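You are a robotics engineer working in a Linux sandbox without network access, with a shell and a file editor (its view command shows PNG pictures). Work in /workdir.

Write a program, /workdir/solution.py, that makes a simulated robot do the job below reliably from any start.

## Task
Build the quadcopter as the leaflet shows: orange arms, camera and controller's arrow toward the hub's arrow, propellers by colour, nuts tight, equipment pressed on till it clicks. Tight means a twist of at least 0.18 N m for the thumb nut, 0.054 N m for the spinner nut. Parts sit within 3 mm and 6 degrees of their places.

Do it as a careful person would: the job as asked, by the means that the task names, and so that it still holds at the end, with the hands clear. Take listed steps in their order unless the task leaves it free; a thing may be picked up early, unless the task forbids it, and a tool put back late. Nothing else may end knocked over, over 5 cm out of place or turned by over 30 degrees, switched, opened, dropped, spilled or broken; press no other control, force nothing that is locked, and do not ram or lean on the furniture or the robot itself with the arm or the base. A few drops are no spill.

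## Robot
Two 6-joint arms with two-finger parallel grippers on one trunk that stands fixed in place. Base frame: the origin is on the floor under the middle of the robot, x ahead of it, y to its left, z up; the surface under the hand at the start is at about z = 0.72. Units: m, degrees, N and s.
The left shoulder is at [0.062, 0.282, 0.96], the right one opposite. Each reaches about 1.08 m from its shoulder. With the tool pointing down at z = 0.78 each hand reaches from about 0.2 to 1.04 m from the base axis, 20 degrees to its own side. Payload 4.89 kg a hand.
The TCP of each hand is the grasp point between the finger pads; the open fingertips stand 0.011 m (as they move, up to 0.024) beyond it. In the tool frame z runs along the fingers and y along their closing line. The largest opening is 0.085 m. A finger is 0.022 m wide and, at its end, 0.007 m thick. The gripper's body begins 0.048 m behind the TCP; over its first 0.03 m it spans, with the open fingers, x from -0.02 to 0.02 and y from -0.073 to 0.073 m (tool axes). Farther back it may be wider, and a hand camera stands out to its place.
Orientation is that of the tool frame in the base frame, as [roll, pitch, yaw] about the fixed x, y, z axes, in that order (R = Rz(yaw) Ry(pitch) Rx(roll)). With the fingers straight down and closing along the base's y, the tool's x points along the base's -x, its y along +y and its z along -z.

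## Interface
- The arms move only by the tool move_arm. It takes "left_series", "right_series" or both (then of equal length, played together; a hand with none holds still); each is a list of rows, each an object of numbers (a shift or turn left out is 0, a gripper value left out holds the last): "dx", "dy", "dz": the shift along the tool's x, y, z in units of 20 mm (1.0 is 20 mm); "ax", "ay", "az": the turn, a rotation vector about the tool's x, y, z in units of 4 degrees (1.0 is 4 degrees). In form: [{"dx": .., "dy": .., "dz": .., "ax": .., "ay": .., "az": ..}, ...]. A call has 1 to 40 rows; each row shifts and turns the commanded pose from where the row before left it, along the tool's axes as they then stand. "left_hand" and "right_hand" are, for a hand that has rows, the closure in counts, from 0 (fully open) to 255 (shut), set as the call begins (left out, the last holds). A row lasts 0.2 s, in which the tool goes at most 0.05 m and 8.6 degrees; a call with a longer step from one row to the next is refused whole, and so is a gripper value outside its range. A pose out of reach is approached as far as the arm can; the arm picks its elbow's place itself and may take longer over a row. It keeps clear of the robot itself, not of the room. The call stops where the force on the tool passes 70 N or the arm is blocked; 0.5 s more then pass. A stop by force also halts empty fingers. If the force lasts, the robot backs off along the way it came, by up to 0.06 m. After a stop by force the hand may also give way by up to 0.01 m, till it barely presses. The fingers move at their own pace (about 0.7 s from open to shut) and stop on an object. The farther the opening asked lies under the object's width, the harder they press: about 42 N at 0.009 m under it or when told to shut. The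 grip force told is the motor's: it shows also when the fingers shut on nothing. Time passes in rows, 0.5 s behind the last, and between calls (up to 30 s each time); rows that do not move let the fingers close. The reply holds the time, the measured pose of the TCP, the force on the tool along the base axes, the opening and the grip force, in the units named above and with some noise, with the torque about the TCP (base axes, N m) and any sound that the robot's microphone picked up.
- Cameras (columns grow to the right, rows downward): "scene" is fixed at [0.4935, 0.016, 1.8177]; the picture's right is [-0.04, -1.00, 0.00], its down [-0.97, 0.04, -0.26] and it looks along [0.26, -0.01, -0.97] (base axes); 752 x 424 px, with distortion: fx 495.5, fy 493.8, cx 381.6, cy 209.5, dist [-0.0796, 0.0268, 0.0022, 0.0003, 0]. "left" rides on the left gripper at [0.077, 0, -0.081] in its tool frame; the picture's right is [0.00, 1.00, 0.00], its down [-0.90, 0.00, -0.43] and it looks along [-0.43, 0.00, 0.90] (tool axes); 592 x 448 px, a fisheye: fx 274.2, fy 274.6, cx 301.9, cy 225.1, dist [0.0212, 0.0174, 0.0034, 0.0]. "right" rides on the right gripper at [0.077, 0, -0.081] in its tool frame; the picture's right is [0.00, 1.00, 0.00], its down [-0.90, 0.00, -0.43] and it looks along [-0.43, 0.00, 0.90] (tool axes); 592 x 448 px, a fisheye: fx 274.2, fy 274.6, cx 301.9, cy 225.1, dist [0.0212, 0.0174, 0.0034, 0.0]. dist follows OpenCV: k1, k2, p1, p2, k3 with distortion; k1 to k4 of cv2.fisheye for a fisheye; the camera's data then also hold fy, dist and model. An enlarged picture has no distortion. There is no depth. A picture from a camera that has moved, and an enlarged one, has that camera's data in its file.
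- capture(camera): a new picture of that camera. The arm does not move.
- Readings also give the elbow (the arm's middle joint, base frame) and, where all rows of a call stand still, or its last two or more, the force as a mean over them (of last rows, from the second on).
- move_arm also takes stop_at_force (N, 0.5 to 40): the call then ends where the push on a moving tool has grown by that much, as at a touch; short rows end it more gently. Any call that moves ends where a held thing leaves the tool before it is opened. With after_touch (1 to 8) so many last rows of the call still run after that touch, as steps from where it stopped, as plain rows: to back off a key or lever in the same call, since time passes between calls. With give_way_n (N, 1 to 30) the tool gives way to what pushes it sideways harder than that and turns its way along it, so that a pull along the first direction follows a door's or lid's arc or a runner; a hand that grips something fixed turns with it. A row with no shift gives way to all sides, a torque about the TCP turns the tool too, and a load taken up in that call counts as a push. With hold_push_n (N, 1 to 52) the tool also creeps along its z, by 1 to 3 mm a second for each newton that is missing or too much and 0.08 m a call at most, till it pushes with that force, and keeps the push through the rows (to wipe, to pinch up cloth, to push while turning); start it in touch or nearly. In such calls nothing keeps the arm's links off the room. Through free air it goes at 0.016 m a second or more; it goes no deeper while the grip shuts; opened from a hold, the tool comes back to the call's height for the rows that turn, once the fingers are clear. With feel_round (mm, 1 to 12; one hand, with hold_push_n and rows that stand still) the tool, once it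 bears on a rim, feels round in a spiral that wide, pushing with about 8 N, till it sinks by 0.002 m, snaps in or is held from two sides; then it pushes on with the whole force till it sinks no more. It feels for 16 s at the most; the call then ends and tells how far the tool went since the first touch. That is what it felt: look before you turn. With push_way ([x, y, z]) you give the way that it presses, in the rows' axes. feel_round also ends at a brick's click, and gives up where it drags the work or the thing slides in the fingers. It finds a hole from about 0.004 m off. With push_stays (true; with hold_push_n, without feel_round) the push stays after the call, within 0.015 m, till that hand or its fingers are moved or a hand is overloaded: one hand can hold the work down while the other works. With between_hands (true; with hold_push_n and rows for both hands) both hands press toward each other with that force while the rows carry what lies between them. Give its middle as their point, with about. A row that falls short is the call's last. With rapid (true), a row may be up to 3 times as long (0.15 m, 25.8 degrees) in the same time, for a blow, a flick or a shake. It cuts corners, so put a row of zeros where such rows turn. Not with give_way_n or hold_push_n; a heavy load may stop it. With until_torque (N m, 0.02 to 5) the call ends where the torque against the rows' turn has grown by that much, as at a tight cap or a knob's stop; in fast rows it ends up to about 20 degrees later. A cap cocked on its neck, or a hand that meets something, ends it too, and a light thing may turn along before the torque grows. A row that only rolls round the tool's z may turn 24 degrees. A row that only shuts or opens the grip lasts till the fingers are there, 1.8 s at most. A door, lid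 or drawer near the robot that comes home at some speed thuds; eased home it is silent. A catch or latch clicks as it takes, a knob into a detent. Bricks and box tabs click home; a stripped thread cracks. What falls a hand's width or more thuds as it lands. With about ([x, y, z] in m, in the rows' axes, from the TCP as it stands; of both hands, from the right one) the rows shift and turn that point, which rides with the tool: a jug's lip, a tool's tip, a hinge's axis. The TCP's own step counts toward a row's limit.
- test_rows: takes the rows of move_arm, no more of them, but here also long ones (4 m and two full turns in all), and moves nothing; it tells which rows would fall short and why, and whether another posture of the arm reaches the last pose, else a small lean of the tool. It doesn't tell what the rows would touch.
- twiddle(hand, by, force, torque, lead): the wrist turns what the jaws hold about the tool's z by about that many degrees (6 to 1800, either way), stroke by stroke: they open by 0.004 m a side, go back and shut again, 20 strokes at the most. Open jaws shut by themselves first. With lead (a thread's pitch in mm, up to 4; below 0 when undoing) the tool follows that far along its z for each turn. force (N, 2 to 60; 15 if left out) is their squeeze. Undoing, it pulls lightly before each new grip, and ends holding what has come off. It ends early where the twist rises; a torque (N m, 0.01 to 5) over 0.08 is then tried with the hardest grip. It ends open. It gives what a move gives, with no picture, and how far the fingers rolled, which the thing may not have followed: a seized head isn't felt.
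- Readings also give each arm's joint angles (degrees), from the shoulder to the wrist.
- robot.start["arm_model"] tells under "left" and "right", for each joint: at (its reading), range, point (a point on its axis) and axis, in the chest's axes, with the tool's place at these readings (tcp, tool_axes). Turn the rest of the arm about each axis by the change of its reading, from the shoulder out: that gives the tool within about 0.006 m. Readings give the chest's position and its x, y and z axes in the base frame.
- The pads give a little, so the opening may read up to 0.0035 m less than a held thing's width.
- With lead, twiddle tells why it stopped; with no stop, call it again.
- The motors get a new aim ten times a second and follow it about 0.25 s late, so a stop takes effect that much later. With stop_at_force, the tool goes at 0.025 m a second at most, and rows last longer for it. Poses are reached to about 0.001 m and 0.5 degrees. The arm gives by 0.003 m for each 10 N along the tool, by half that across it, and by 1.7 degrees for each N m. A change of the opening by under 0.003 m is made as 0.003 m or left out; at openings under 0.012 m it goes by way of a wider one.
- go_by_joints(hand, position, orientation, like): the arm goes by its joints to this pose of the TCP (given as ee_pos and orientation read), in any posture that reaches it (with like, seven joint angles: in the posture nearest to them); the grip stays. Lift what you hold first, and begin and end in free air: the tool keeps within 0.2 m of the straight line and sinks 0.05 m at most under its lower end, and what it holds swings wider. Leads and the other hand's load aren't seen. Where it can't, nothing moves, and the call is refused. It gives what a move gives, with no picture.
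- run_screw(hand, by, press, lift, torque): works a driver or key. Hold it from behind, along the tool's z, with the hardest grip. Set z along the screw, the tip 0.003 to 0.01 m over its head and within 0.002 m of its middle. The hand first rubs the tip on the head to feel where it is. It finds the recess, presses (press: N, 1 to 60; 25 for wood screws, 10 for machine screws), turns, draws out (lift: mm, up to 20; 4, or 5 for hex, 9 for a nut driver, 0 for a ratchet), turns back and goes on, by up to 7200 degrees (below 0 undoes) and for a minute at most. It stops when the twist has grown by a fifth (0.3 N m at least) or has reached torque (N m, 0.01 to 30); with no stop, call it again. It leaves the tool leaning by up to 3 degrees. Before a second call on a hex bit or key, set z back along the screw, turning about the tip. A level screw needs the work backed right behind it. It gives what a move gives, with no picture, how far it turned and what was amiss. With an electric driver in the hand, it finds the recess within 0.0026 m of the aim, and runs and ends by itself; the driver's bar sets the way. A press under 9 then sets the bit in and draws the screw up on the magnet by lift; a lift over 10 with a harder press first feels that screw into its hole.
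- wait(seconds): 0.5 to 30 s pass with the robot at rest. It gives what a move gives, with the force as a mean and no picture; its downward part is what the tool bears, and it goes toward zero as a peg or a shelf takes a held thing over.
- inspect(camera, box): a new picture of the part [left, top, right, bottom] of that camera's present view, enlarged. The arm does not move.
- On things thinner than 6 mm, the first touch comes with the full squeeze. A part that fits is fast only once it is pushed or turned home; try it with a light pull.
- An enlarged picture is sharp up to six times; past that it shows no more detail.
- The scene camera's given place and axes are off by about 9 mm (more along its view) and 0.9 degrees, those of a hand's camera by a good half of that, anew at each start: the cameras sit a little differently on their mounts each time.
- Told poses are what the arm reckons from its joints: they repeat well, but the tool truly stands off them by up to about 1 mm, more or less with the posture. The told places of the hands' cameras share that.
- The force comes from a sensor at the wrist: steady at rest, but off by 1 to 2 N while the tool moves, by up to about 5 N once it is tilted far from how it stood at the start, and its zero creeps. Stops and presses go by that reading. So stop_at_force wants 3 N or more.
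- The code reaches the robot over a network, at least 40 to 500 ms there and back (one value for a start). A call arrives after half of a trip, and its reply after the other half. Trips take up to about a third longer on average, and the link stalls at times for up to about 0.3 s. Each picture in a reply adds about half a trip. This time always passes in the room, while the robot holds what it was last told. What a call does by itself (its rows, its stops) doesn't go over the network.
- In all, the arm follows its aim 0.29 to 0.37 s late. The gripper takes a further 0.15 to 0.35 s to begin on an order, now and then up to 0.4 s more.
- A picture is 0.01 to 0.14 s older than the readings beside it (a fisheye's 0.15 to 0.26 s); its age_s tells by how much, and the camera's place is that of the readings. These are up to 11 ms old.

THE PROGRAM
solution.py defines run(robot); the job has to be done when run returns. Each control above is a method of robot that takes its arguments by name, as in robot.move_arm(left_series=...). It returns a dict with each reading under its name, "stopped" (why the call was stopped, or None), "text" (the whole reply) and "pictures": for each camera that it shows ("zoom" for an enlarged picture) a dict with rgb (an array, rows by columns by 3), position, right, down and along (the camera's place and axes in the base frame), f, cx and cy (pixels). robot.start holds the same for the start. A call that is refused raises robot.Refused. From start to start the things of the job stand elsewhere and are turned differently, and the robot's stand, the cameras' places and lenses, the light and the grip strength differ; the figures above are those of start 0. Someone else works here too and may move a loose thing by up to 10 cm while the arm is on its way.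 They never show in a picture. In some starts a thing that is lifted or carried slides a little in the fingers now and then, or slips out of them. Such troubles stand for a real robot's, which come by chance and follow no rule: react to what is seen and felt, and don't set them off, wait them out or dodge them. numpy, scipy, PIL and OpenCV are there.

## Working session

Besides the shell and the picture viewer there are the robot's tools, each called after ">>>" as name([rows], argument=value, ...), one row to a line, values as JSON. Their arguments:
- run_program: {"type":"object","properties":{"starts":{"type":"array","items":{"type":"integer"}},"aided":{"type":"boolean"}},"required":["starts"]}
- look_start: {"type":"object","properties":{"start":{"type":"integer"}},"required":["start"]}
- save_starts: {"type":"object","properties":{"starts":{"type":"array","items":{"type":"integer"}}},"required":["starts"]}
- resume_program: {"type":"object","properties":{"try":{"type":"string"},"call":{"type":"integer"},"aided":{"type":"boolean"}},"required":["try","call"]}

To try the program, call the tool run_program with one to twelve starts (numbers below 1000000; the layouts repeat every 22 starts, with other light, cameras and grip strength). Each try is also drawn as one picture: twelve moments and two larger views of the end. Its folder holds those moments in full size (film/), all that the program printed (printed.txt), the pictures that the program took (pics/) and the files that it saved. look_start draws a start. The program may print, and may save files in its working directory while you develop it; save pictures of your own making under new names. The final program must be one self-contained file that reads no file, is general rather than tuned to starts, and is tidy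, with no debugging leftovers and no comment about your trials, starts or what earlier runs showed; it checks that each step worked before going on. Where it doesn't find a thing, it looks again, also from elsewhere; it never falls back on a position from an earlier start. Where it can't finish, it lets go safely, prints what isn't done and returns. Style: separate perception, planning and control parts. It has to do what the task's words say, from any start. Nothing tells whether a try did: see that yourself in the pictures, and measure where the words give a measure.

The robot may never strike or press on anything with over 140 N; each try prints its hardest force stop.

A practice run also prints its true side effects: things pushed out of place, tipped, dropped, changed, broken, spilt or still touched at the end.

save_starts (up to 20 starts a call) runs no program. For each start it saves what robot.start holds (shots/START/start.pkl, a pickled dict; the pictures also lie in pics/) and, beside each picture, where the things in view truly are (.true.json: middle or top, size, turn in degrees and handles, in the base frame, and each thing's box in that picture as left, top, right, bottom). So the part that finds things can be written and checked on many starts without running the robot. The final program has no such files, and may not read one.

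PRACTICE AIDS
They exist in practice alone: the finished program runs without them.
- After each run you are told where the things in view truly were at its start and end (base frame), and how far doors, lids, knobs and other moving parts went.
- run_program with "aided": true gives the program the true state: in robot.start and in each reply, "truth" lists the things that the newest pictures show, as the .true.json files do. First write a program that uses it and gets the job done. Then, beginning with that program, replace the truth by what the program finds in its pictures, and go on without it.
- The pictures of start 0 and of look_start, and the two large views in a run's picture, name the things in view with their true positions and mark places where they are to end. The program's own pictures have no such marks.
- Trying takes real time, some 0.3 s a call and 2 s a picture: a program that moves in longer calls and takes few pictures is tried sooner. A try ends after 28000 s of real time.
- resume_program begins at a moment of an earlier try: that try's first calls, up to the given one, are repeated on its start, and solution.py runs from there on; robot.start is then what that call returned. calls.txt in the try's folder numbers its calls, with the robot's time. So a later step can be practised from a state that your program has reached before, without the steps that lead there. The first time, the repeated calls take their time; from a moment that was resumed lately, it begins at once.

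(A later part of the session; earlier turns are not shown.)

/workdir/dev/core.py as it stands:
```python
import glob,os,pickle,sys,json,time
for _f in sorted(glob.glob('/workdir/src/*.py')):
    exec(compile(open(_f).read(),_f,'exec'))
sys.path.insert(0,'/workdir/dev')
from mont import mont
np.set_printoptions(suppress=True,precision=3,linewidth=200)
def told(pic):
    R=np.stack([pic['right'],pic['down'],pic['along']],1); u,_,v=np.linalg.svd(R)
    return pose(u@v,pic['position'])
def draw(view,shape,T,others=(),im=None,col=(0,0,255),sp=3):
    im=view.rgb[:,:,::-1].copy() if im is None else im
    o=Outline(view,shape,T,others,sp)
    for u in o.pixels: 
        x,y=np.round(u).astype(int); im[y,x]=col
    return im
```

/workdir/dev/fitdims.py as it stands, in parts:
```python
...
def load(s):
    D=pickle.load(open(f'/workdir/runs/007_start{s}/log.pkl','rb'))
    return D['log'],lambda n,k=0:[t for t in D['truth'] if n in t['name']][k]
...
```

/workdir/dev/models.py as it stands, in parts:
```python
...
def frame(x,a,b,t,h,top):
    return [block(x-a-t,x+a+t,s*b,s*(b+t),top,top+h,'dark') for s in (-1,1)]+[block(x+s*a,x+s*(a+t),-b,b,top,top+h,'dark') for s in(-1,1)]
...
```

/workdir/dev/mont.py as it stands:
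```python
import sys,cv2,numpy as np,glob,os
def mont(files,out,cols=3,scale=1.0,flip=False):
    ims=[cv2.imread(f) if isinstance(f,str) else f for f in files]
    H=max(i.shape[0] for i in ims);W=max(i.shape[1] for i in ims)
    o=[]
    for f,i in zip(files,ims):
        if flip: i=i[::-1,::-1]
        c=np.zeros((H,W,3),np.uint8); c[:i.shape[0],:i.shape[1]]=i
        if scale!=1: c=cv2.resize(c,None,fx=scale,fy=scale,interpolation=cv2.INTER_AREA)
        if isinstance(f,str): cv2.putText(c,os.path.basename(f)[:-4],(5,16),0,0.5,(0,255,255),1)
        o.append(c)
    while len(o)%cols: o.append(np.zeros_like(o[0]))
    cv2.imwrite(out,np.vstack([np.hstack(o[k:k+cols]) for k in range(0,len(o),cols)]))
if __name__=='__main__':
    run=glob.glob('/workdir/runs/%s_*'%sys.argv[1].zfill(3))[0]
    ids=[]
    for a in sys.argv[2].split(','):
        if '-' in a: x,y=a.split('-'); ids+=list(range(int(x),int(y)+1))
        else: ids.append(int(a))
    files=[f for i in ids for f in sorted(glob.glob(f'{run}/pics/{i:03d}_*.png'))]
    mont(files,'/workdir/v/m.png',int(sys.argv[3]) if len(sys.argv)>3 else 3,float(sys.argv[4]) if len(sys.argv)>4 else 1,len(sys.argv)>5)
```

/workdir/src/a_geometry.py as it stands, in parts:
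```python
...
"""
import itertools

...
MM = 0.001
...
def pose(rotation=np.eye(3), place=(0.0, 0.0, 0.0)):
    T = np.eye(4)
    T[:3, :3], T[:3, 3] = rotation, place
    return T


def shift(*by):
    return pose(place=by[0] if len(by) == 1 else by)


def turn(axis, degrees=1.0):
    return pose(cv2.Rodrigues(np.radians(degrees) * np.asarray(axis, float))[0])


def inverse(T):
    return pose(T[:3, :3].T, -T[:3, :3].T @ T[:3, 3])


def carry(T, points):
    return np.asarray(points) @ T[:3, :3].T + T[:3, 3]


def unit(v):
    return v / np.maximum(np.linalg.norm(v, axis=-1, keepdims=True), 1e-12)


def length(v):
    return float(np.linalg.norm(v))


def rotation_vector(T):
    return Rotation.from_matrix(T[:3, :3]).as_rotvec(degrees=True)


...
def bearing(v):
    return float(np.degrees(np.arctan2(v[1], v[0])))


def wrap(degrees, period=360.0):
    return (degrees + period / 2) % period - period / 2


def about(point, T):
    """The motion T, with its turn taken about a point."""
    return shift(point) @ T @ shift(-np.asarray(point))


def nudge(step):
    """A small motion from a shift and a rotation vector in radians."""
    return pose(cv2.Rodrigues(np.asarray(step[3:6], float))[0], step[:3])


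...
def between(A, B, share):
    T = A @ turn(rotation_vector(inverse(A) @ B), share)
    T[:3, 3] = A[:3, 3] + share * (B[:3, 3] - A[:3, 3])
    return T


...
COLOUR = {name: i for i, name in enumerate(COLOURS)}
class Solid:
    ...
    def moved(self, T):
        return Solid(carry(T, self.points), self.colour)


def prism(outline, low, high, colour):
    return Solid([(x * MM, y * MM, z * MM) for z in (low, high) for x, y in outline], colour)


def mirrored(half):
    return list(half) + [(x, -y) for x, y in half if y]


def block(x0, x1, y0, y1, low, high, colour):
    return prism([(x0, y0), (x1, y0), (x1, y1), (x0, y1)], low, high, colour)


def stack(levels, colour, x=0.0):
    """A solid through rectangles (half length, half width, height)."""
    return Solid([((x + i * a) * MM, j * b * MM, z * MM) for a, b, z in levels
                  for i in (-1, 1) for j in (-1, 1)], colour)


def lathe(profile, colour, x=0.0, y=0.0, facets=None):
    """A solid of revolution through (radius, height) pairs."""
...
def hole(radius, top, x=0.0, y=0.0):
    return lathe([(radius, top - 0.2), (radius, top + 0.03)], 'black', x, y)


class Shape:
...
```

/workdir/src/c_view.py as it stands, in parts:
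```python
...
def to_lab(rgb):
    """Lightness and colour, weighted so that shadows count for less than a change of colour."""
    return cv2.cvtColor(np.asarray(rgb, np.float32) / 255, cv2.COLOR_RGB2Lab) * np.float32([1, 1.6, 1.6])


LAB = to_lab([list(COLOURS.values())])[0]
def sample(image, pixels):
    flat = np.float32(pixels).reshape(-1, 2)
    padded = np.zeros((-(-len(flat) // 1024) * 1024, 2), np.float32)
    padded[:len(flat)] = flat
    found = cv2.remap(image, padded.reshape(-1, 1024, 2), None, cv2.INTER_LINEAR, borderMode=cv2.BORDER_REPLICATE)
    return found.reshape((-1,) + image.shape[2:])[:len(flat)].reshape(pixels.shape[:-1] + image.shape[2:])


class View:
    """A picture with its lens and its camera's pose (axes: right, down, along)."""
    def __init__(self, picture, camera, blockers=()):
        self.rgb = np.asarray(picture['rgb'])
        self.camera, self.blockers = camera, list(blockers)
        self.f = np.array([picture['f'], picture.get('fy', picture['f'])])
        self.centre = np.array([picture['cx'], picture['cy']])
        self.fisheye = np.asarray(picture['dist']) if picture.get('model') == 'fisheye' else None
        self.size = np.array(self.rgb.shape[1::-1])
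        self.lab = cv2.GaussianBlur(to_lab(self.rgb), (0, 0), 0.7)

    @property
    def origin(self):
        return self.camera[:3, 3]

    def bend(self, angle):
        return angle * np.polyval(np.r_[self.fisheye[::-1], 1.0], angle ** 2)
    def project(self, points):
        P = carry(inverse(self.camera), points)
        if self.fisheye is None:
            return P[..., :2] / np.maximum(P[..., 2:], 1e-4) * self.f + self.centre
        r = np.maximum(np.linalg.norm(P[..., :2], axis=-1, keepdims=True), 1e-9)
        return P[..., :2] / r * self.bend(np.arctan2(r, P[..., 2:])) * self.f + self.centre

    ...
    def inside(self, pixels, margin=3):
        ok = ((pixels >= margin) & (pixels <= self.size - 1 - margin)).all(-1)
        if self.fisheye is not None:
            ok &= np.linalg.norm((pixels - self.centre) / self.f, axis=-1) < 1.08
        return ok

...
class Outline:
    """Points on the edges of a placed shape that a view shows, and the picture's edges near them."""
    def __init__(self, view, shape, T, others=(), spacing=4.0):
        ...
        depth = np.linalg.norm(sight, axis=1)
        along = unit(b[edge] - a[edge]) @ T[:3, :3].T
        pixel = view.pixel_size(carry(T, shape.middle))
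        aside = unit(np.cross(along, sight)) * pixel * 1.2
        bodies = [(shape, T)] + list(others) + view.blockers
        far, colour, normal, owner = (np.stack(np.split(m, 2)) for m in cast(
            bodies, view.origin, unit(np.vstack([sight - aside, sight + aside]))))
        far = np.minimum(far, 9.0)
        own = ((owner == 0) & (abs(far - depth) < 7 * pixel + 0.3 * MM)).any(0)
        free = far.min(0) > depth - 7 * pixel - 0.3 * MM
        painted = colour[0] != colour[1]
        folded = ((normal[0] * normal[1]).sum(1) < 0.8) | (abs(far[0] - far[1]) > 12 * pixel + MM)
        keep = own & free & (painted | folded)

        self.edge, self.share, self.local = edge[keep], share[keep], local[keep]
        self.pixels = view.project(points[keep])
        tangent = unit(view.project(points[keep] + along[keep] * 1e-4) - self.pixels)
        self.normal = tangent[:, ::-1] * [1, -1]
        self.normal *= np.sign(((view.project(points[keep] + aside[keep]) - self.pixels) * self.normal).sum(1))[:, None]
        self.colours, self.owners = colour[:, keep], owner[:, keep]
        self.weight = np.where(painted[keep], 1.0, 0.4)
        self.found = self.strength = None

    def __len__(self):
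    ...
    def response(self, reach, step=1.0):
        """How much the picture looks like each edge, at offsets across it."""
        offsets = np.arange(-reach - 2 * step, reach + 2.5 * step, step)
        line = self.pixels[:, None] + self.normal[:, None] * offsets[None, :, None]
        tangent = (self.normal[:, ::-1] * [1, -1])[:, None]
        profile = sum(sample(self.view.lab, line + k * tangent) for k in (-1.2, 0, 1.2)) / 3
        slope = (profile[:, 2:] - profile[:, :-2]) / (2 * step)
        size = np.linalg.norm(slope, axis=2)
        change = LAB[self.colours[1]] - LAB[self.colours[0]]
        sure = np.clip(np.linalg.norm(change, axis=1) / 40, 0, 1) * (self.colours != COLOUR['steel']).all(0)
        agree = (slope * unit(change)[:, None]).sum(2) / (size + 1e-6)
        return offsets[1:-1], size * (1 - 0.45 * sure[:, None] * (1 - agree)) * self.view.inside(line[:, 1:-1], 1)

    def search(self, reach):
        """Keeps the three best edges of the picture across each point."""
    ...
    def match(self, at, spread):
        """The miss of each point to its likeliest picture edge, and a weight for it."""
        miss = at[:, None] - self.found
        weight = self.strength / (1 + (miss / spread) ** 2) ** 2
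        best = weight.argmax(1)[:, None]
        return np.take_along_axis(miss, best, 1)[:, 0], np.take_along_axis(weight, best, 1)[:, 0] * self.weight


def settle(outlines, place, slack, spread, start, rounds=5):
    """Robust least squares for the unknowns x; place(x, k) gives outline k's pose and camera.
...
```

View /workdir/shots/6/pics/000_scene.png

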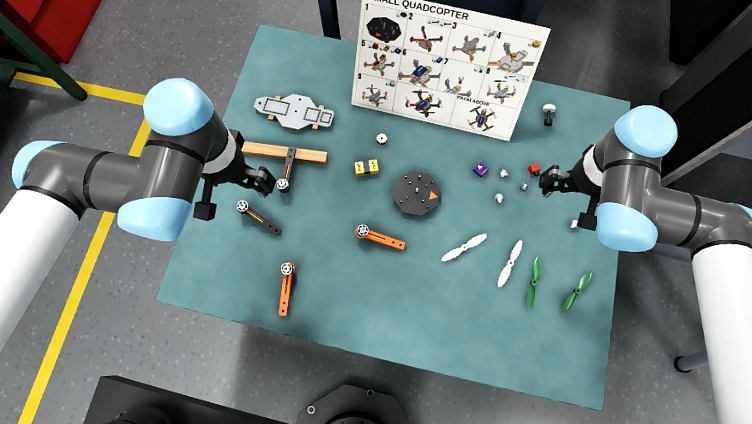

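```bash
cd /workdir; cat > src/b_parts.py <<'E'


def hub_shape():
    corners = [(i * a, j * b) for a, b in ((55.43, 22.96), (22.96, 55.43)) for i in (-1, 1) for j in (-1, 1)]
    solids = [prism(corners, 15, 19, 'dark'), prism(mirrored([(33.9, 11.2), (52.2, 0)]), 18.9, 19.2, 'orange'),
              lathe([(2.92, 19), (2.92, 35.4), (1.85, 38)], 'brass', 0, 36),
              lathe([(2.9, 19), (2.9, 30.2)], 'black'), lathe([(2.9, 30.2), (2.9, 45.5), (2, 47)], 'steel')]
    for r, i, j in itertools.product((28, 46), (-0.7071, 0.7071), (-0.7071, 0.7071)):
        solids += [lathe([(2.46, 19), (2.46, 26.1), (1.31, 28.2)], 'black', i * r, j * r),
                   lathe([(1.31, 28), (1.31, 28.23)], 'steel', i * r, j * r)]
    return Shape(solids)


def arm_shape(colour):
    rings = [(7, 0, 4.2, 'black'), (14, 19, 29, colour), (12.9, 29, 31.8, 'steel'), (12.9, 31.8, 41.9, 'black'),
             (12.9, 41.9, 47.4, 'steel'), (8, 47.4, 50.1, 'steel')]
    return Shape([prism(mirrored([(-10, 7), (-8, 9), (97, 9)]), 19, 29, colour), hole(2.82, 29), hole(2.82, 29, 18),
                  lathe([(6.6, 4.2), (8.7, 19)], colour, 97), hole(11.1, 47.4, 97),
                  lathe([(2.5, 50.1), (2.5, 69.5), (1.47, 71)], 'steel', 97)]
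                 + [lathe([(r, low), (r, high)], c, 97) for r, low, high, c in rings]
                 + [block(39, 85, y - 1, y + 1, 29, 29.8, c) for y, c in ((2, 'yellow'), (0, 'black'), (-2, 'red'))])


def deck_shape():
    solids = [prism(mirrored([(98, 18), (92, 24), (-88, 24), (-112, 12)]), 0, 4.1, 'grey'),
              prism(mirrored([(48, 24), (22, 48), (-22, 48), (-48, 24)]), 0, 4.1, 'grey'),
              hole(3.25, 4.1), hole(3.25, 4.1, 0, 36), lathe([(2.9, 4.1), (2.9, 14), (1.8, 16)], 'dark', -98)]
    for x, a, b, wall in ((44, 14.6, 14.6, 4), (81, 9.6, 11.6, 3), (-52.5, 28.6, 15.6, 3)):
        for s in (-1, 1):
            solids += [block(x - a - wall, x + a + wall, s * b, s * (b + wall), 4.1, 7.1, 'dark'),
                       block(x + s * a, x + s * (a + wall), -b, b, 4.1, 7.1, 'dark')]
    return Shape(solids)


def thumb_nut_shape():
    return Shape([lathe([(13, 0), (13, 12), (12.2, 12.8)], 'brass'), hole(3.28, 12.8)])


def camera_shape():
    lens = lathe([(6.9, 9), (6.9, 19), (6.2, 19.8)], 'black').moved(shift(0, 0, 12.5 * MM) @ turn(Y, 90))
    return Shape([stack([(9, 11, 0), (9, 11, 20.1), (8, 10, 21.2)], 'red'), lens])


def battery_shape():
    return Shape([stack([(28, 15, 0), (28, 15, 20.1), (27, 14, 21)], 'yellow'),
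                  stack([(7.3, 15.2, 14), (7.3, 15.2, 21.2)], 'dark')])


def controller_shape():
    return Shape([stack([(14, 14, 0), (14, 14, 13), (13.07, 13.07, 14.03)], 'purple'),
                  prism(mirrored([(1.95, 6.1), (11.2, 0)]), 13.9, 14.25, 'white')])


def canopy_shape():
    return Shape([stack([(42.6, 21.9, 0), (42.6, 21.9, 20.6), (34, 13, 27.8)], 'blue'),
                  stack([(27, 3.5, 27.7), (27, 3.5, 28)], 'white')])


def mast_shape():
    return Shape([lathe([(10.3, 0), (10.3, 13.75)], 'black'), lathe([(3.9, 13.75), (3.9, 39.8)], 'black'),
                  lathe([(15.5, 39.8), (15.5, 48.7), (13, 51.9)], 'white')])


def propeller_shape(colour, twist):
    solids = [lathe([(7.4, 0), (7.4, 10.9)], colour), hole(2.75, 10.9)]
    widths = ((7, 4.4), (17, 7.85), (30, 9.26), (47, 7.87), (58, 5.2), (63.5, 1.6))
    for s in (-1, 1):
        solids.append(Solid([(s * r * MM, s * j * w * MM, (z + j * w * twist) * MM)
                             for r, w in widths for j in (-1, 1) for z in (5.3, 6.3)], colour))
    return Shape(solids)


def spinner_shape():
    return Shape([lathe([(9, 0), (9, 11), (8.4, 13.75), (7, 17.1), (3, 21.3)], 'steel'),
                  lathe([(2.7, -0.03), (2.7, 0.2)], 'black')])
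E
cat > src/e_linkage.py <<'E'


# ======================================================================================
# Planning: arm postures
# ======================================================================================

DOWN = pose(np.diag([-1.0, 1.0, -1.0]))
SIDES = ('left', 'right')


def spin(vectors, axis, angles):
    """Turns vectors about a unit axis by angles in radians."""
    c, s = np.cos(angles)[..., None], np.sin(angles)[..., None]
    return vectors * c + np.cross(axis, vectors) * s + (vectors * axis).sum(-1, keepdims=True) * axis * (1 - c)


def angle_round(axis, a, b):
    """The turn about a unit axis, in radians, that takes a toward b."""
    flat = (a * b).sum(-1) - (a * axis).sum(-1) * (b * axis).sum(-1)
    return np.arctan2((np.cross(a, b) * axis).sum(-1), flat)


class Linkage:
    """Closed-form joint angles of one arm, in the posture family that it starts in."""

    def __init__(self, start, side):
        model, used = start['arm_model'][side], [0, 1, 3, 4, 5, 6]
        chest = pose(np.array(start['chest axes']).T, start['chest position'])
        self.zero, self.limits = np.array(model['at'])[used], np.array(model['range'])[used]
        self.points = carry(chest, np.array(model['point'])[used])
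        self.axes = unit(np.array(model['axis'])[used] @ chest[:3, :3].T)
        self.tool = chest @ pose(np.array(model['tool_axes']).T, model['tcp'])
        self.wrist = self.points[4] + self.axes[4] * ((self.points[5] - self.points[4]) @ self.axes[4])

    def solve(self, tools):
        """For tool poses: joint angles, the spare to the nearest limit in degrees, and points along the links."""
        moves = np.asarray(tools).reshape(-1, 4, 4) @ np.linalg.inv(self.tool)
        R, base, up, n = moves[:, :3, :3], self.points[0], self.axes[0], self.axes[1]
        wrist = R @ self.wrist + moves[:, :3, 3] - base
        ahead = unit(np.cross(n, up) * (np.cross(n, up) @ (self.wrist - base)))
        reach = np.linalg.norm(np.cross(wrist, up), axis=1)
        aside = (self.wrist - base) @ n
        q1 = angle_round(up, n * aside + ahead * np.sqrt(np.maximum(reach ** 2 - aside ** 2, 1e-9))[:, None], wrist)
        wrist, roll = spin(wrist, up, -q1) + base, spin(R @ self.axes[5], up, -q1)
        yaw = unit(np.cross(n, roll)) * np.sign(np.cross(n, self.axes[5]) @ self.axes[4])
        pitch = angle_round(n, self.axes[4], yaw)
        q5 = angle_round(self.axes[4], self.axes[5], spin(roll, n, -pitch))
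        mark = spin(spin(spin(R @ self.tool[:3, 0], up, -q1), n, -pitch), self.axes[4], -q5)
        q6 = angle_round(self.axes[5], self.tool[:3, 0], mark)

        def flat(v):
            return v - (v @ n)[..., None] * n

        upper, fore = flat(self.points[2] - self.points[1]), flat(self.points[3] - self.points[2])
        fourth = wrist - spin(self.wrist - self.points[3], n, pitch)
        span = flat(fourth - self.points[1])
        cosine = ((span ** 2).sum(1) - upper @ upper - fore @ fore) / (2 * length(upper) * length(fore))
        bent = angle_round(n, upper, fore)
        q3 = np.sign(bent) * np.arccos(np.clip(cosine, -1, 1)) - bent
        q2 = angle_round(n, upper + spin(fore, n, q3), span)
        signs = np.sign(self.axes[2:4] @ n)
        q = self.zero + np.degrees(np.stack([q1, q2, q3 * signs[0], (pitch - q2 - q3) * signs[1], q5, q6], 1))
        middle = self.limits.mean(1)
        q = middle + wrap(q - middle)
        spare = np.minimum(q - self.limits[:, 0], self.limits[:, 1] - q) - [0, 0, 18, 0, 0, 0]
        spare[:, 4] = 70 - abs(abs(q[:, 4]) - 90)
        elbow = self.points[1] + spin(self.points[2] - self.points[1], n, q2)
        knee = wrist - spin(self.wrist - self.points[4], n, pitch)
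        links = np.stack([elbow, (elbow + fourth) / 2, fourth, knee, wrist], 1)
        return q, spare.min(1), spin(links - base, up, q1[:, None]) + base
E
cat > /tmp/t.py <<'E'
import sys; sys.path.insert(0,'/workdir/dev')
from core import *
D=pickle.load(open('/workdir/runs/008_start6/log.pkl','rb')); S=pickle.load(open('/workdir/shots/6/start.pkl','rb'))
for l in D['log'][:9]+D['log'][-2:]:
    L=Linkage(S,l['hand']); q,sp,links=L.solve(pose(l['pose'][1],l['pose'][0]))
    print(q[0],np.array(l['q'])[[0,1,3,4,5,6]]-q[0],sp)
print(links)
t=time.time(); L.solve([pose(l['pose'][1],l['pose'][0])]*1000); print(time.time()-t)
E
python3 /tmp/t.py
```

```text
[ -7.646  49.868  69.485 131.522  97.571  31.439] [0.046 0.032 0.015 0.078 0.029 0.061] [49.485]
[-11.956  49.727  68.001 127.254  88.144 -11.5  ] [-0.044 -0.027 -0.001 -0.054  0.056  0.   ] [48.001]
[-16.561  49.793  68.301 126.014  77.81  -55.847] [-0.039  0.007  0.099  0.086 -0.01   0.047] [48.301]
[-21.449  56.201  56.357 109.825  65.642 -96.825] [-0.051 -0.001  0.043  0.075  0.058 -0.075] [36.357]
[  5.758  47.524  70.137 119.521  94.537  65.385] [-0.058 -0.024  0.063  0.079 -0.037  0.015] [50.137]
[  4.34   41.067 106.249 181.438  92.499   3.834] [0.06  0.033 0.051 0.062 0.101 0.066] [39.751]
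[  3.084  51.015  61.182 107.017  89.529   2.965] [ 0.016 -0.015  0.118  0.083 -0.029  0.035] [41.182]
[  0.976  45.772  73.572 121.673  86.144 -58.853] [ 0.024  0.028  0.028  0.027 -0.044  0.053] [53.572]
[ 22.551  29.024 119.265 148.106  89.922  22.244] [ 0.049 -0.024  0.035  0.094  0.078 -0.044] [26.735]
[ -18.832   10.775  102.133   79.351   31.362 -127.854] [0.032 0.025 0.067 0.049 0.038 0.054] [11.362]
[ -18.77    11.126  101.789   78.342   31.141 -128.996] [-0.03   0.074 -0.089 -0.042  0.059 -0.004] [11.141]
[[[0.14  0.44  1.377]
  [0.311 0.498 1.301]
  [0.482 0.556 1.224]
  [0.523 0.436 1.224]
  [0.601 0.462 1.167]]]
0.0036742687225341797
```

```bash
cd /workdir; cat > /tmp/t.py <<'E'
import sys; sys.path.insert(0,'/workdir/dev')
from core import *
D=pickle.load(open('/workdir/runs/008_start6/log.pkl','rb')); cal=pickle.load(open('/workdir/dev/cal.pkl','rb'))[6]
def tip(w): return np.interp(w,[0,11,21,32,40,52,68,85],[23.9,24.3,24.1,23.4,22.5,20.4,16.7,10.9])
def hand_shape(w):
    t=tip(w); y=w/2; S=[]
    for s in (-1,1):
        S.append(block(-11,11,s*y,s*(y+7.5),t-37.5,t,'black'))
        S.append(Solid([(i*a*MM,s*b*MM,z*MM) for i in (-1,1) for a,b,z in ((11,y+1,t-37.5),(11,y+7.5,t-25),(14,y+18,t-40),(14,y+31,t-59),(19,13,-80),(19,max(y+31,52),-85),(19,y+1,t-50))],'black'))
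    return Shape(S)
ims=[]
for l in D['log']:
    if l['tag'] in ('finger','hand'):
        h=l['hand']; P=pose(l['pose'][1],l['pose'][0]); v=View(l['pic'],P@cal[h])
        Q=pose(l['poses']['right'][1],l['poses']['right'][0])
        v.rgb=(255*(v.rgb/255.)**0.6).astype(np.uint8)
        ims.append(draw(v,hand_shape(l['width']*1000 if h=='right' else 85),Q,sp=2)); print(l['width'])
mont(ims,'/workdir/v/m.png',3)
E
python3 /tmp/t.py
```

```text
0.0852
0.0525
0.0213
0.0
0.0852
0.0852
```

View /workdir/v/m.png

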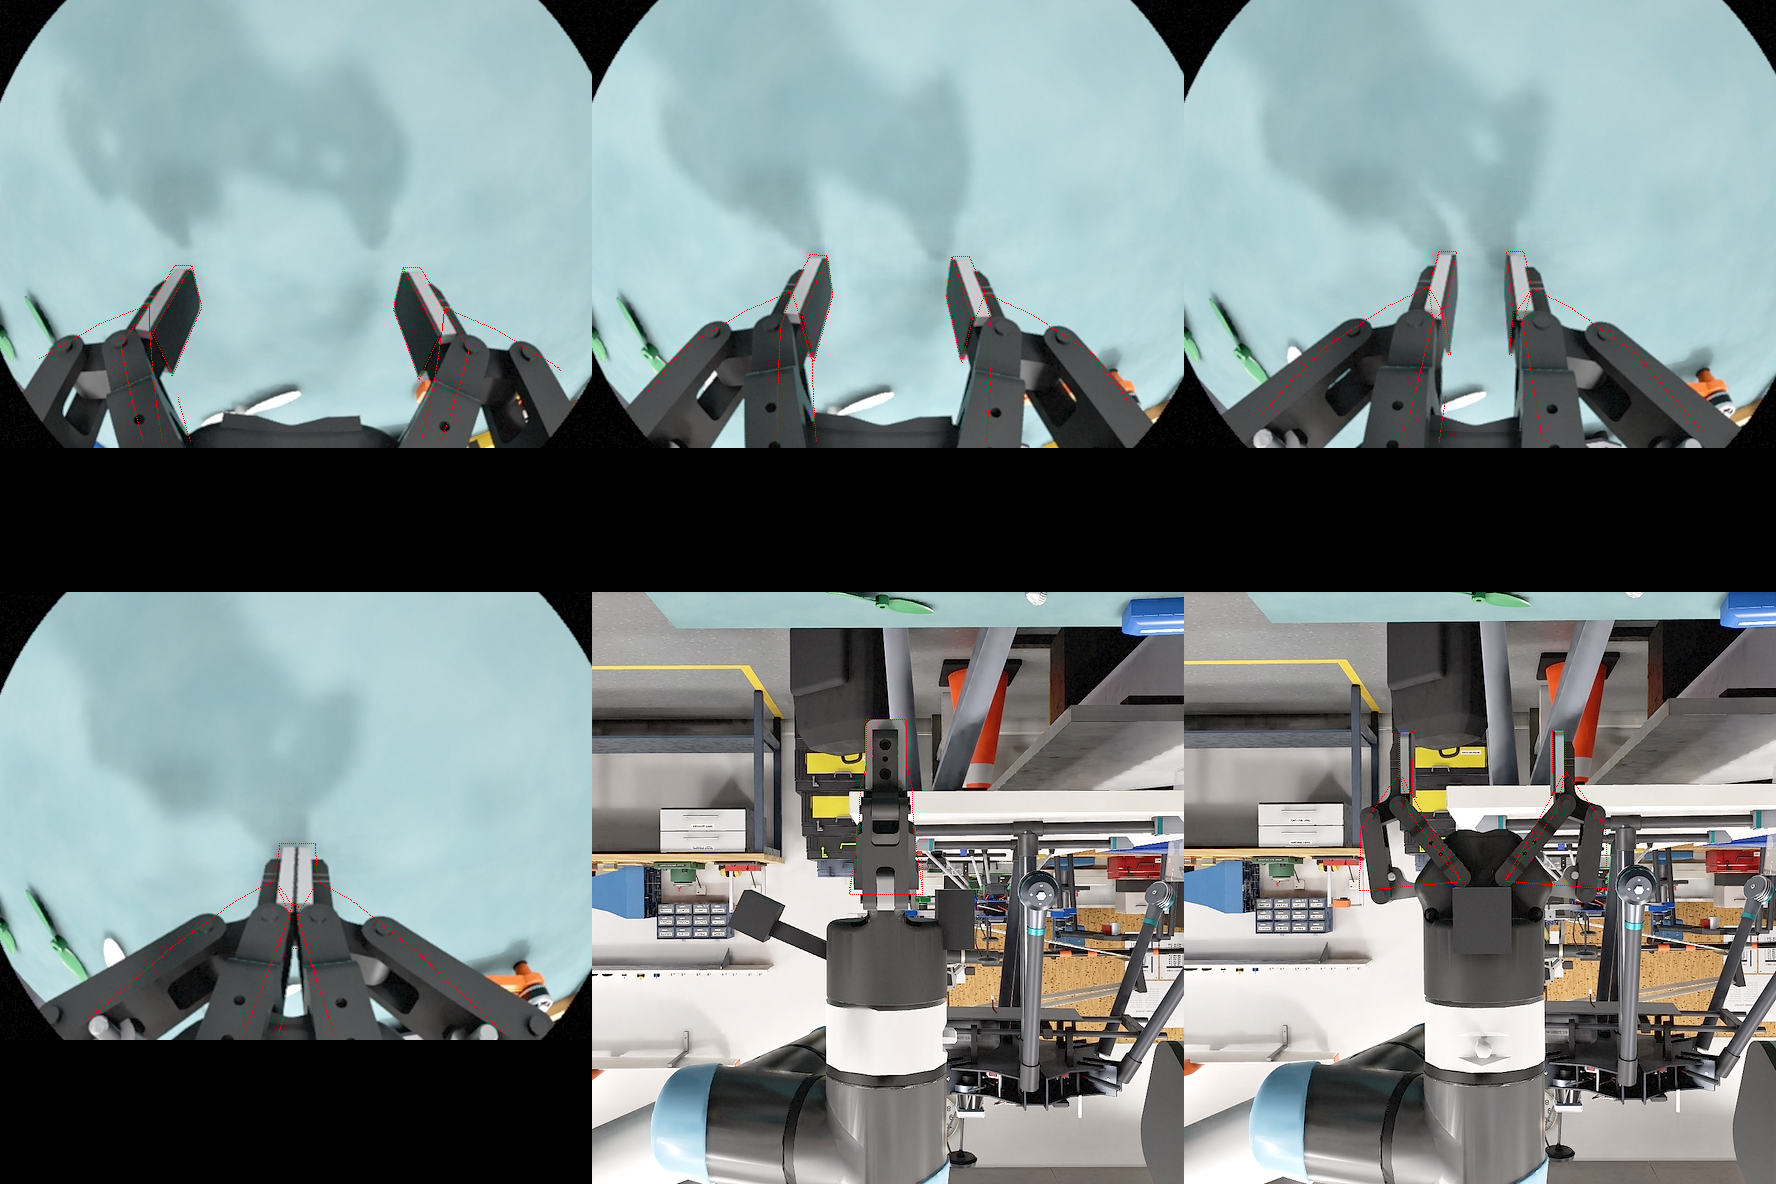

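```bash
cd /workdir; cat >> src/b_parts.py <<'E'


PAD_WIDTH, PAD_LENGTH, WIDEST = 22 * MM, 37.5 * MM, 85 * MM
CAMERA_MOUNT = pose(np.array([[0, 1, 0], [-0.9028, 0, -0.4301], [-0.4301, 0, 0.9028]]).T, (0.077, 0, -0.0813))


def tip_reach(opening):
    """How far the fingertips stand beyond the TCP."""
    return MM * np.interp(opening / MM, [0, 11, 21, 32, 40, 52, 68, 85], [23.9, 24.3, 24.1, 23.4, 22.5, 20.4, 16.7, 10.9])


@functools.lru_cache(None)
def finger_shape(millimetres):
    """Both fingers and the palm at an opening, in the tool frame."""
    y, tip = millimetres / 2, tip_reach(millimetres * MM) / MM
    links = ((14, y + 1, tip - 38), (14, y + 14, tip - 36), (14, y + 31, tip - 46), (19, y + 1, tip - 50),
             (19, 13, -85), (19, max(y + 33, 56), -95))
    solids = [block(-18, 18, -30, 30, -112, -50, 'black')]
    for s in (-1, 1):
        solids += [block(-11, 11, s * y, s * (y + 7.5), tip - 37.5, tip, 'steel'),
                   block(-7.5, 7.5, s * (y + 7), s * (y + 13), tip - 40, tip - 6, 'black'),
                   Solid([(i * a * MM, s * b * MM, z * MM) for i in (-1, 1) for a, b, z in links], 'black')]
    return Shape(solids)


def wrist_solids():
    return [lathe([(38, -180), (38, -108)], 'black', facets=8), block(-57, -30, -20, 20, -133, -94, 'black'),
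            block(36, 106, -16, 16, -126, -84, 'black'), lathe([(45, -242), (45, -180)], 'black', facets=8)]
E
sed -i 's/^import itertools/import functools\nimport itertools/' src/a_geometry.py
python3 - <<'E'
s=open('/workdir/src/c_view.py').read()
s=s.replace("""        own = ((owner == 0) & (abs(far - depth) < 7 * pixel + 0.3 * MM)).any(0)
        free = far.min(0) > depth - 7 * pixel - 0.3 * MM
""","""        near = 7 * pixel + np.where(shape.sharp[edge], 0.3, 2.5) * MM
        own = ((owner == 0) & (abs(far - depth) < near)).any(0)
        free = far.min(0) > depth - near
""")
s=s.replace("""        self.lab = cv2.GaussianBlur(to_lab(self.rgb), (0, 0), 0.7)
""","""        self.lab = cv2.GaussianBlur(to_lab(self.rgb), (0, 0), 0.7)

    @functools.cached_property
    def slopes(self):
        soft = cv2.GaussianBlur(self.lab, (0, 0), 1.6)
        return [cv2.Sobel(soft, -1, 1 - k, k) / 8 for k in (0, 1)]
""")
s+='''

def hunt(views, shape, T, poses, others=(), keep=1):
    """The poses, of many near T, at which the shape's outline lies on the most picture edges."""
    poses, total = np.asarray(poses), 0.0
    for view in views:
        outline = Outline(view, shape, T, others, 7.0)
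        points = np.einsum('pij,nj->pni', poses[:, :3, :3], outline.local) + poses[:, None, :3, 3]
        pixels = view.project(points)
        slope = sum(sample(view.slopes[k], pixels) * outline.normal[:, k, None] for k in (0, 1)) if len(outline) else 0
        if len(outline):
            size = np.linalg.norm(slope, axis=2)
            size *= 1 - 0.45 * outline.sure * (1 - (slope * outline.change).sum(2) / (size + 1e-6))
            total = total + (size / (size + 3) * outline.weight * view.inside(pixels, 0)).sum(1)
    return poses[np.argsort(-(total + np.zeros(len(poses))))[:keep]]


def refine(views, shape, T, slack, others=(), reaches=(10, 5, 3), frame=np.eye(4)):
    """Fits a pose to the pictures' edges.  slack: its spread along and about the frame's axes (m, degrees)."""
    pivot = pose(frame[:3, :3], carry(T, shape.middle))
    back, x = inverse(pivot) @ T, np.zeros(6)
    for reach in reaches:
        outlines = [Outline(view, shape, pivot @ nudge(x) @ back, others) for view in views]
        outlines = [outline for outline in outlines if len(outline)]
        for outline in outlines:
            outline.search(reach)
        x, _ = settle(outlines, lambda x, k: (pivot @ nudge(x) @ back, None),
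                      np.r_[slack[:3], np.radians(slack[3:])], reach / 2.5, x)
    return pivot @ nudge(x) @ back


def agreement(views, shape, T, others=(), spread=1.2):
    """The share of the shape's outline that lies on the pictures' edges."""
    hits, total = 0.0, 0.0
    for view in views:
        outline = Outline(view, shape, T, others)
        if len(outline):
            outline.search(3)
            hits, total = hits + outline.match(np.zeros(len(outline)), spread)[1].sum(), total + outline.weight.sum()
    return hits / (total + 3)
'''
s=s.replace("""        self.found = self.strength = None
""","""        change = LAB[self.colours[1]] - LAB[self.colours[0]]
        self.change = unit(change)
        self.sure = np.clip(np.linalg.norm(change, axis=1) / 40, 0, 1) * (self.colours != COLOUR['steel']).all(0)
        self.found = self.strength = None
""")
s=s.replace("""        change = LAB[self.colours[1]] - LAB[self.colours[0]]
        sure = np.clip(np.linalg.norm(change, axis=1) / 40, 0, 1) * (self.colours != COLOUR['steel']).all(0)
        agree = (slope * unit(change)[:, None]).sum(2) / (size + 1e-6)
        return offsets[1:-1], size * (1 - 0.45 * sure[:, None] * (1 - agree)) * self.view.inside(line[:, 1:-1], 1)
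""","""        agree = (slope * self.change[:, None]).sum(2) / (size + 1e-6)
        return offsets[1:-1], size * (1 - 0.45 * self.sure[:, None] * (1 - agree)) * self.view.inside(line[:, 1:-1], 1)
""")
s=s.replace("""        points = np.einsum('pij,nj->pni', poses[:, :3, :3], outline.local) + poses[:, None, :3, 3]
        pixels = view.project(points)
        slope = sum(sample(view.slopes[k], pixels) * outline.normal[:, k, None] for k in (0, 1)) if len(outline) else 0
        if len(outline):
""","""        if len(outline):
            pixels = view.project(outline.local @ poses[:, :3, :3].transpose(0, 2, 1) + poses[:, None, :3, 3])
            slope = sum(sample(view.slopes[k], pixels) * outline.normal[:, k, None] for k in (0, 1))
""")
open('/workdir/src/c_view.py','w').write(s)
E
cat > src/g_hand.py <<'E'


# ======================================================================================
# Control: one hand with its camera
# ======================================================================================

class Hand:
    def __init__(self, robot, side):
        self.robot, self.side = robot, side
        self.linkage, self.mount = Linkage(robot.start, side), CAMERA_MOUNT
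        self.lens = View(robot.start['pictures'][side], np.eye(4))
        self.read(robot.start)

    def read(self, reply):
        def value(name):
            return np.array(reply[f'{self.side}_{name}'], float)

        self.pose = pose(Rotation.from_euler('xyz', value('orientation'), degrees=True).as_matrix(), value('ee_pos'))
        self.force, self.torque, self.joints = value('ft_force'), value('ft_torque'), value('joint angles')
        self.opening, self.stopped, self.text = float(value('width')), reply['stopped'], reply['text']

    def rows(self, goals, step, angle):
        """Rows that lead in straight legs from the present pose through the goals."""
        rows, at = [], self.pose
        for goal in goals:
            gap = inverse(at) @ goal
            count = int(np.ceil(max(length(gap[:3, 3]) / step, length(rotation_vector(gap)) / angle, 1e-6)))
            poses = [between(at, goal, k / count) for k in range(count + 1)]
            for A, B in zip(poses, poses[1:]):
                values = np.r_[(inverse(A) @ B)[:3, 3] / 0.02, rotation_vector(inverse(A) @ B) / 4]
                rows.append(dict(zip(('dx', 'dy', 'dz', 'ax', 'ay', 'az'), map(float, values))))
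            at = goal
        return rows

    def play(self, rows, opening=None, **options):
        if opening is not None:
            options[f'{self.side}_hand'] = int(np.clip(round(255 * (1 - opening / WIDEST)), 0, 255))
        for k in range(0, len(rows), 40):
            self.read(self.robot.move_arm(**{f'{self.side}_series': rows[k:k + 40]}, **options))
            if self.stopped:
                break

    def move(self, *goals, step=0.045, angle=8.0, rest=2, opening=None, **options):
        self.play(self.rows(goals, step, angle) + [{}] * rest, opening, **options)

    def set_fingers(self, opening):
        self.play([{}] * 3, opening)

    @property
    def camera(self):
        return self.pose @ self.mount

    def view(self, reply):
        picture = next(iter(reply['pictures'].values()))
        return View(picture, self.camera, [(finger_shape(round(self.opening / MM)), self.pose)])

    def look_round(self):
        return self.view(self.robot.capture(camera=self.side))

    def look_at(self, points, margin=4):
        """An enlarged picture that holds the points."""
        pixels = self.lens.project(carry(inverse(self.camera), points))
        middle = np.clip((pixels.min(0) + pixels.max(0)) / 2, 60, self.lens.size - 60)
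        half = np.clip(np.ptp(pixels, axis=0).max() / 2 + margin, 30, 190)
        box = np.r_[np.maximum(middle - half, 0), np.minimum(middle + half, self.lens.size)]
        return self.view(self.robot.inspect(camera=self.side, box=[int(b) for b in box]))
E
cat > dev/phys.py <<'E'
from core import *
SH=dict(hub=hub_shape(),orange=arm_shape('orange'),black=arm_shape('dark'),deck=deck_shape(),thumb=thumb_nut_shape(),camera=camera_shape(),battery=battery_shape(),
        controller=controller_shape(),canopy=canopy_shape(),mast=mast_shape(),white=propeller_shape('white',.3),green=propeller_shape('green',-.3),spinner=spinner_shape())
def grip(x,z,b,w,y=0,tilt=0): return shift(x*MM,y*MM,z*MM)@turn(Z,b+180)@DOWN@turn(Y,tilt)@shift(0,0,-tip_reach(w*MM))
class P:
    def __init__(s,robot):
        s.r=robot; s.h={k:Hand(robot,k) for k in SIDES}; s.n=0
    def save(s,name):
        pickle.dump(dict(st=s.st,mount={k:h.mount for k,h in s.h.items()}),open(f'/workdir/dev/st_{name}.pkl','wb')); print('SAVED',name,'call',s.r._n)
    def load(s,name):
        d=pickle.load(open(f'/workdir/dev/st_{name}.pkl','rb')); s.st=d['st']
        for k,h in s.h.items(): h.mount=d['mount'][k]
    def travel(s,h,goal,z=0.87,opening=None):
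        a=h.pose.copy(); b=goal.copy(); a[2,3]=max(a[2,3],z); b[2,3]=max(b[2,3],z)
        q0=h.linkage.solve(a)[0][0]; q1,sp,_=h.linkage.solve(b); q1=q1[0]
        if sp[0]<0: print('UNREACH',q1,sp)
        y0=bearing(a[:3,1]); d=wrap(bearing(b[:3,1])-y0); best=None
        for dd in (d,d-360,d+360):
            n=max(2,int(abs(dd)/20)+1); A=pose(turn(Z,-y0)[:3,:3]@a[:3,:3],a[:3,3]); B=pose(turn(Z,-y0-dd)[:3,:3]@b[:3,:3],b[:3,3])
            path=[between(A,B,k/n) for k in range(n+1)]; path=[pose(turn(Z,y0+dd*k/n)[:3,:3]@T[:3,:3],T[:3,3]) for k,T in enumerate(path)]
            q=h.linkage.solve(path)[0]
            if abs(np.diff(q[:,5])).max()<90: best=path; break
        h.move(*best,goal,opening=opening)
        if h.stopped: print('STOP',h.stopped)
    def dump(s,name,v,items,others=()):
        im=None
        for sh,T in items: im=draw(v,sh,T,[o for o in list(items)+list(others) if o[1] is not T],im=im)
        s.n+=1; cv2.imwrite(f'd{s.n:02d}_{name}.png',im if im is not None else v.rgb[:,:,::-1])
    def locate(s,h,k,T,R=0.008,A=6):
        sh=SH[k]; v=h.look_at(carry(T,sh.points),10); c=carry(T,sh.middle); g=np.linspace(-R,R,17)
        T=hunt([v],sh,T,[shift(x,y,0)@about(c,turn(Z,a))@T for x in g for y in g for a in np.linspace(-A,A,5)])[0]
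        T=refine([v],sh,T,(3e-3,3e-3,5e-4,.5,.5,3)); print(' locate',k,T[:3,3],bearing(T[:3,0]),'q',round(agreement([v],sh,T),2)); s.dump('loc_'+k,v,[(sh,T)]); return T
    def pick(s,h,k,T,G,w):
        s.travel(h,T@G@shift(0,0,-0.07),opening=w*MM+0.016); T=s.locate(h,k,T)
        h.move(T@G@shift(0,0,-0.03),rest=0); h.move(T@G,step=0.005,stop_at_force=6)
        if h.stopped: print('STOP',h.stopped)
        h.set_fingers(0); print(' grip',k,h.opening,'err',(inverse(T@G)@h.pose)[:3,3]*1000,h.force)
        I=inverse(h.pose)@T; h.move(shift(0,0,0.03)@h.pose,step=0.01); return I
    def bodies(s,H): return [(SH[k],H@S) for k,S in s.st['built']]
    def assembly(s):
        return Shape([so.moved(S) for k,S in s.st['built'] for so in SH[k].solids])
    def align(s,h,k,I,slot,gap,pts=None,rnd=False):
        A=s.assembly(); sh=SH[k]; H=s.st['H']
        s.travel(h,shift(0,0,gap)@H@slot@inverse(I),z=h.pose[2,3] if length(h.pose[:2,3]-(H@slot@inverse(I))[:2,3])<0.01 else 0.88)
        v=h.look_at(np.vstack([carry(h.pose@I,sh.points if pts is None else pts),carry(H@slot,sh.points if pts is None else pts)]),20)
        g=np.linspace(-3e-3,3e-3,13); T=h.pose@I
        T=hunt([v],sh,T,[h.pose@shift(x,y,0)@I for x in g for y in g/2],[(A,H)])[0]
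        T=refine([v],sh,T,(2e-3,1e-3,3e-4,1,1,1),[(A,H)],frame=h.pose)
        H2=hunt([v],A,H,[shift(x,y,0)@H for x in g for y in g],[(sh,T)])[0]
        H2=refine([v],A,H2,(2e-3,2e-3,4e-4,.1,.1,2),[(sh,T)])
        I2=inverse(h.pose)@T; D=I2@inverse(I); E=inverse(H)@H2
        print(' align',k,'inhand',(I2[:3,3]-I[:3,3])*1000,rotation_vector(D),'q',round(agreement([v],sh,T,[(A,H2)]),2),'asm',E[:3,3]*1000,rotation_vector(E),'q',round(agreement([v],A,H2,[(sh,T)]),2))
        s.dump('al_'+k,v,[(sh,T),(A,H2)]); s.st['H']=H2; return I2
    def say(s,h,tag,ref=None):
        t=h.text; snd=[l for l in t.split('\n') if any(w in l.lower() for w in ('sound','click','crack','heard','thud'))]
        print('  ',tag,'' if ref is None else (h.pose[:3,3]-ref[:3,3])*1000,'F',h.force,'T',h.torque,'w',h.opening,h.stopped,snd)
    def insert(s,h,k,I,slot,gap,w,force=6,release=True):
        goal=s.st['H']@slot@inverse(I)
        h.move(shift(0,0,gap)@goal,step=0.005); s.say(h,'hover',goal)
        h.move(shift(0,0,-0.004)@goal,step=0.002,stop_at_force=force); s.say(h,'down',goal)
        if release: s.release(h,w); s.st['built'].append((k,slot))
        return goal
    def release(s,h,w):
        h.set_fingers(w*MM+0.012); h.move(shift(0,0,0.05)@h.pose,step=0.02,rest=0)
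E
cat > solution.py <<'E'
import sys; sys.path.insert(0,'/workdir/dev')
from phys import *
def run(robot):
    p=P(robot); L,R=p.h['left'],p.h['right']; cal=pickle.load(open('/workdir/dev/cal.pkl','rb'))[6]
    for k,h in p.h.items(): h.mount=cal[k]
    tr=lambda n:[t for t in robot.start['truth'] if n in t['name']]
    p.travel(R,shift(0.45,-0.45,1.0)@DOWN)
    T=shift(0.738,-0.004,0.72)@turn(Z,-88); G=grip(0,30,-90,5.8)
    I=p.pick(L,'hub',T,G,5.8); H=shift(0.50,-0.12,0.72)@turn(Z,0)
    H=shift(0.485,-0.09,0.72)@turn(Z,0)
    g=H@inverse(I); p.travel(L,shift(0,0,0.01)@g,z=0.86); L.move(shift(0,0,-0.004)@g,step=0.002,stop_at_force=4); p.say(L,'hub down',g); p.release(L,6)
    H=p.locate(L,'hub',H); p.st=dict(H=H,built=[('hub',np.eye(4))]); p.save('hub')
    arms=[('orange',(0.606,0.054),87,11,45),('orange',(0.438,0.237),7,11,-45),('black',(0.721,0.316),-175,0,135),('black',(0.585,0.347),70,11,-135)]
    for k,c,yaw,tilt,az in arms:
        T=shift(*c,0)@turn(Z,yaw)@turn(Y,-11.05 if tilt else 0); pts=carry(T,SH[k].points); T=shift(0,0,0.72-pts[:,2].min())@T
        T=shift(*(np.array(c)-carry(T,SH[k].middle)[:2]),0)@T
        G=grip(62,14,180,18); slot=turn(Z,az)@shift(0.028,0,0)
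        I=p.pick(L,k,T,G,18); I=p.align(L,k,I,slot,0.014,SH[k].points[SH[k].points[:,0]<0.06]); p.insert(L,k,I,slot,0.012,18)
    p.save('arms')
    T=shift(0.885,0.353,0.732)@turn(Z,-90)@shift(0.007,0,0); G=grip(-64,-1,0,48,tilt=0)
    I=p.pick(L,'deck',T,G,48); slot=shift(0,0,0.029); pts=np.array([[-.05,-.05,0],[.05,.05,0],[-.05,.05,0],[.05,-.05,0]])
    I=p.align(L,'deck',I,slot,0.024,pts); p.insert(L,'deck',I,slot,0.021,48); p.save('deck')
    p.dump('end',L.look_round(),p.bodies(p.st['H']))
E
python3 -c "import solution"
```

```text
(no output)
```

>>> run_program(starts=[6], aided=true)

```text
start 6: the program ran to its end; ended at 165 s after 77 calls; force stops 0; side effects: none; picture: runs/009_start6/film.png
truly, at the start (base frame, m): quadcopter hub middle [0.738, -0.004, 0.743], turned 2.0 degrees; motor arm middle [0.606, 0.054, 0.748], turned 87.0 degrees; motor arm middle [0.438, 0.237, 0.748], turned 7.0 degrees; motor arm middle [0.721, 0.316, 0.755], turned -175.0 degrees; motor arm middle [0.585, 0.347, 0.748], turned 70.0 degrees; top deck middle [0.885, 0.353, 0.74], turned 0.0 degrees; small propeller middle [0.634, -0.144, 0.725], turned 133.0 degrees; small propeller middle [0.589, -0.318, 0.725], turned -2.0 degrees; small propeller middle [0.621, -0.257, 0.725], turned -16.0 degrees; small propeller middle [0.592, -0.423, 0.725], turned 153.0 degrees; thumb nut middle [0.863, 0.112, 0.726], turned -108.0 degrees; flight controller middle [0.84, -0.148, 0.727], turned 150.0 degrees; small battery middle [0.775, 0.131, 0.731], turned 23.0 degrees; nose camera middle [0.868, -0.281, 0.731], turned -59.0 degrees; snap canopy middle [0.907, -0.449, 0.734], turned -84.0 degrees; compass mast middle [1.032, -0.295, 0.734],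 turned 107.0 degrees
truly, at the end (base frame, m): quadcopter hub middle [0.484, -0.09, 0.743], turned 90.0 degrees; motor arm middle [0.54, -0.034, 0.755], turned 45.0 degrees; motor arm middle [0.54, -0.145, 0.755], turned -45.0 degrees; motor arm middle [0.721, 0.316, 0.755], turned -175.0 degrees; motor arm middle [0.428, -0.146, 0.755], turned -135.0 degrees; top deck middle [0.478, -0.09, 0.757], turned 90.0 degrees; small propeller middle [0.634, -0.144, 0.725], turned 133.0 degrees; small propeller middle [0.589, -0.318, 0.725], turned -2.0 degrees; small propeller middle [0.621, -0.257, 0.725], turned -16.0 degrees; small propeller middle [0.592, -0.423, 0.725], turned 153.0 degrees; thumb nut middle [0.863, 0.112, 0.726], turned -108.0 degrees; flight controller middle [0.84, -0.148, 0.727], turned 150.0 degrees; small battery middle [0.775, 0.131, 0.731], turned 23.0 degrees; nose camera middle [0.868, -0.281, 0.731], turned -59.0 degrees; snap canopy middle [0.907, -0.449, 0.734], turned -84.0 degrees; compass mast middle [1.032, -0.295, 0.734], turned 107.0 degrees
  down [0.374 0.116 0.065] F [0.  0.  0.7] T [ 0.   -0.01 -0.01] w 0.018 stopped in row 9 (left hand): the force on the tool changed by as much as was asked; the commanded pose now lies on the row's line, as far along as the tool got []
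 locate orange [0.395 0.231 0.703] 7.197307341620541 q 0.66
 grip orange 0.018 err [0.172 0.14  0.33 ] [-0.3 -1.1 -0.3]
 align orange inhand [ 0.141 -0.01  -0.362] [0.193 0.229 0.04 ] q 0.63 asm [ 0.21  -0.085  0.053] [-0.014  0.001  0.153] q 0.7
   hover [-0.026  0.347 11.765] F [ 0.1 -0.1 -0.3] T [0.03 0.02 0.  ] w 0.018 None []
   down [0.074 0.347 0.065] F [-0.1 -0.1  1. ] T [-0.02 -0.02  0.  ] w 0.018 stopped in row 9 (left hand): the force on the tool changed by as much as was asked; the commanded pose now lies on the row's line, as far along as the tool got []
UNREACH [  -2.565   30.508   92.572  123.088   90.    -177.56 ] [-2.56]
 locate black [0.772 0.321 0.72 ] -174.78493550140638 q 0.67
 grip black 0.0 err [ -0.042   4.03  -23.213] [ 0.4 -0.3  0.3]
 align black inhand [ 2.75   1.419 -0.016] [ 0.003  0.015 -0.067] q 0.03 asm [ 0.153  0.359 -0.056] [-0.01  -0.01  -0.087] q 0.57
   hover [-0.009  0.034 12.332] F [ 0.  -0.2  0.8] T [ 0.03 -0.02 -0.01] w 0.0 None []
   down [ 0.291 -0.266 -4.468] F [-0.1 -0.2  0.6] T [ 0.02 -0.01  0.01] w 0.0 None []
 locate black [0.57  0.306 0.703] 69.89675869347839 q 0.66
 grip black 0.018 err [ 0.602 -0.318  0.343] [ 0.2 -0.2  0.7]
 align black inhand [-0.453  0.238  0.023] [ 0.004 -0.     0.608] q 0.46 asm [ 0.133 -0.345  0.085] [-0.014  0.003  0.046] q 0.44
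   hover [ 0.325  0.644 12.408] F [0.4 0.2 0.4] T [-0.03  0.05  0.  ] w 0.018 None []
   down [ 0.425 -0.056 -0.092] F [ 0.4 -0.1  0.6] T [ 0.03  0.01 -0.01] w 0.018 stopped in row 9 (left hand): the force on the tool changed by as much as was asked; the commanded pose now lies on the row's line, as far along as the tool got []
SAVED arms call 63
 locate deck [0.885 0.346 0.732] -90.42851400778936 q 0.72
 grip deck 0.048 err [ 0.257 -0.179 -0.719] [0.  0.4 3. ]
 align deck inhand [ 0.085 -0.176  0.434] [-0.048 -0.071  0.12 ] q 0.53 asm [0.292 0.41  0.362] [-0.036  0.062  0.023] q 0.53
   hover [-0.233 -0.67  20.886] F [0.3 0.  0.2] T [0.   0.05 0.01] w 0.048 None []
   down [-0.433  0.43  -1.014] F [-0.5  0.1  1.7] T [-0.01 -0.07  0.02] w 0.048 stopped in row 14 (left hand): the force on the tool changed by as much as was asked; the commanded pose now lies on the row's line, as far along as the tool got []
SAVED deck call 77
```

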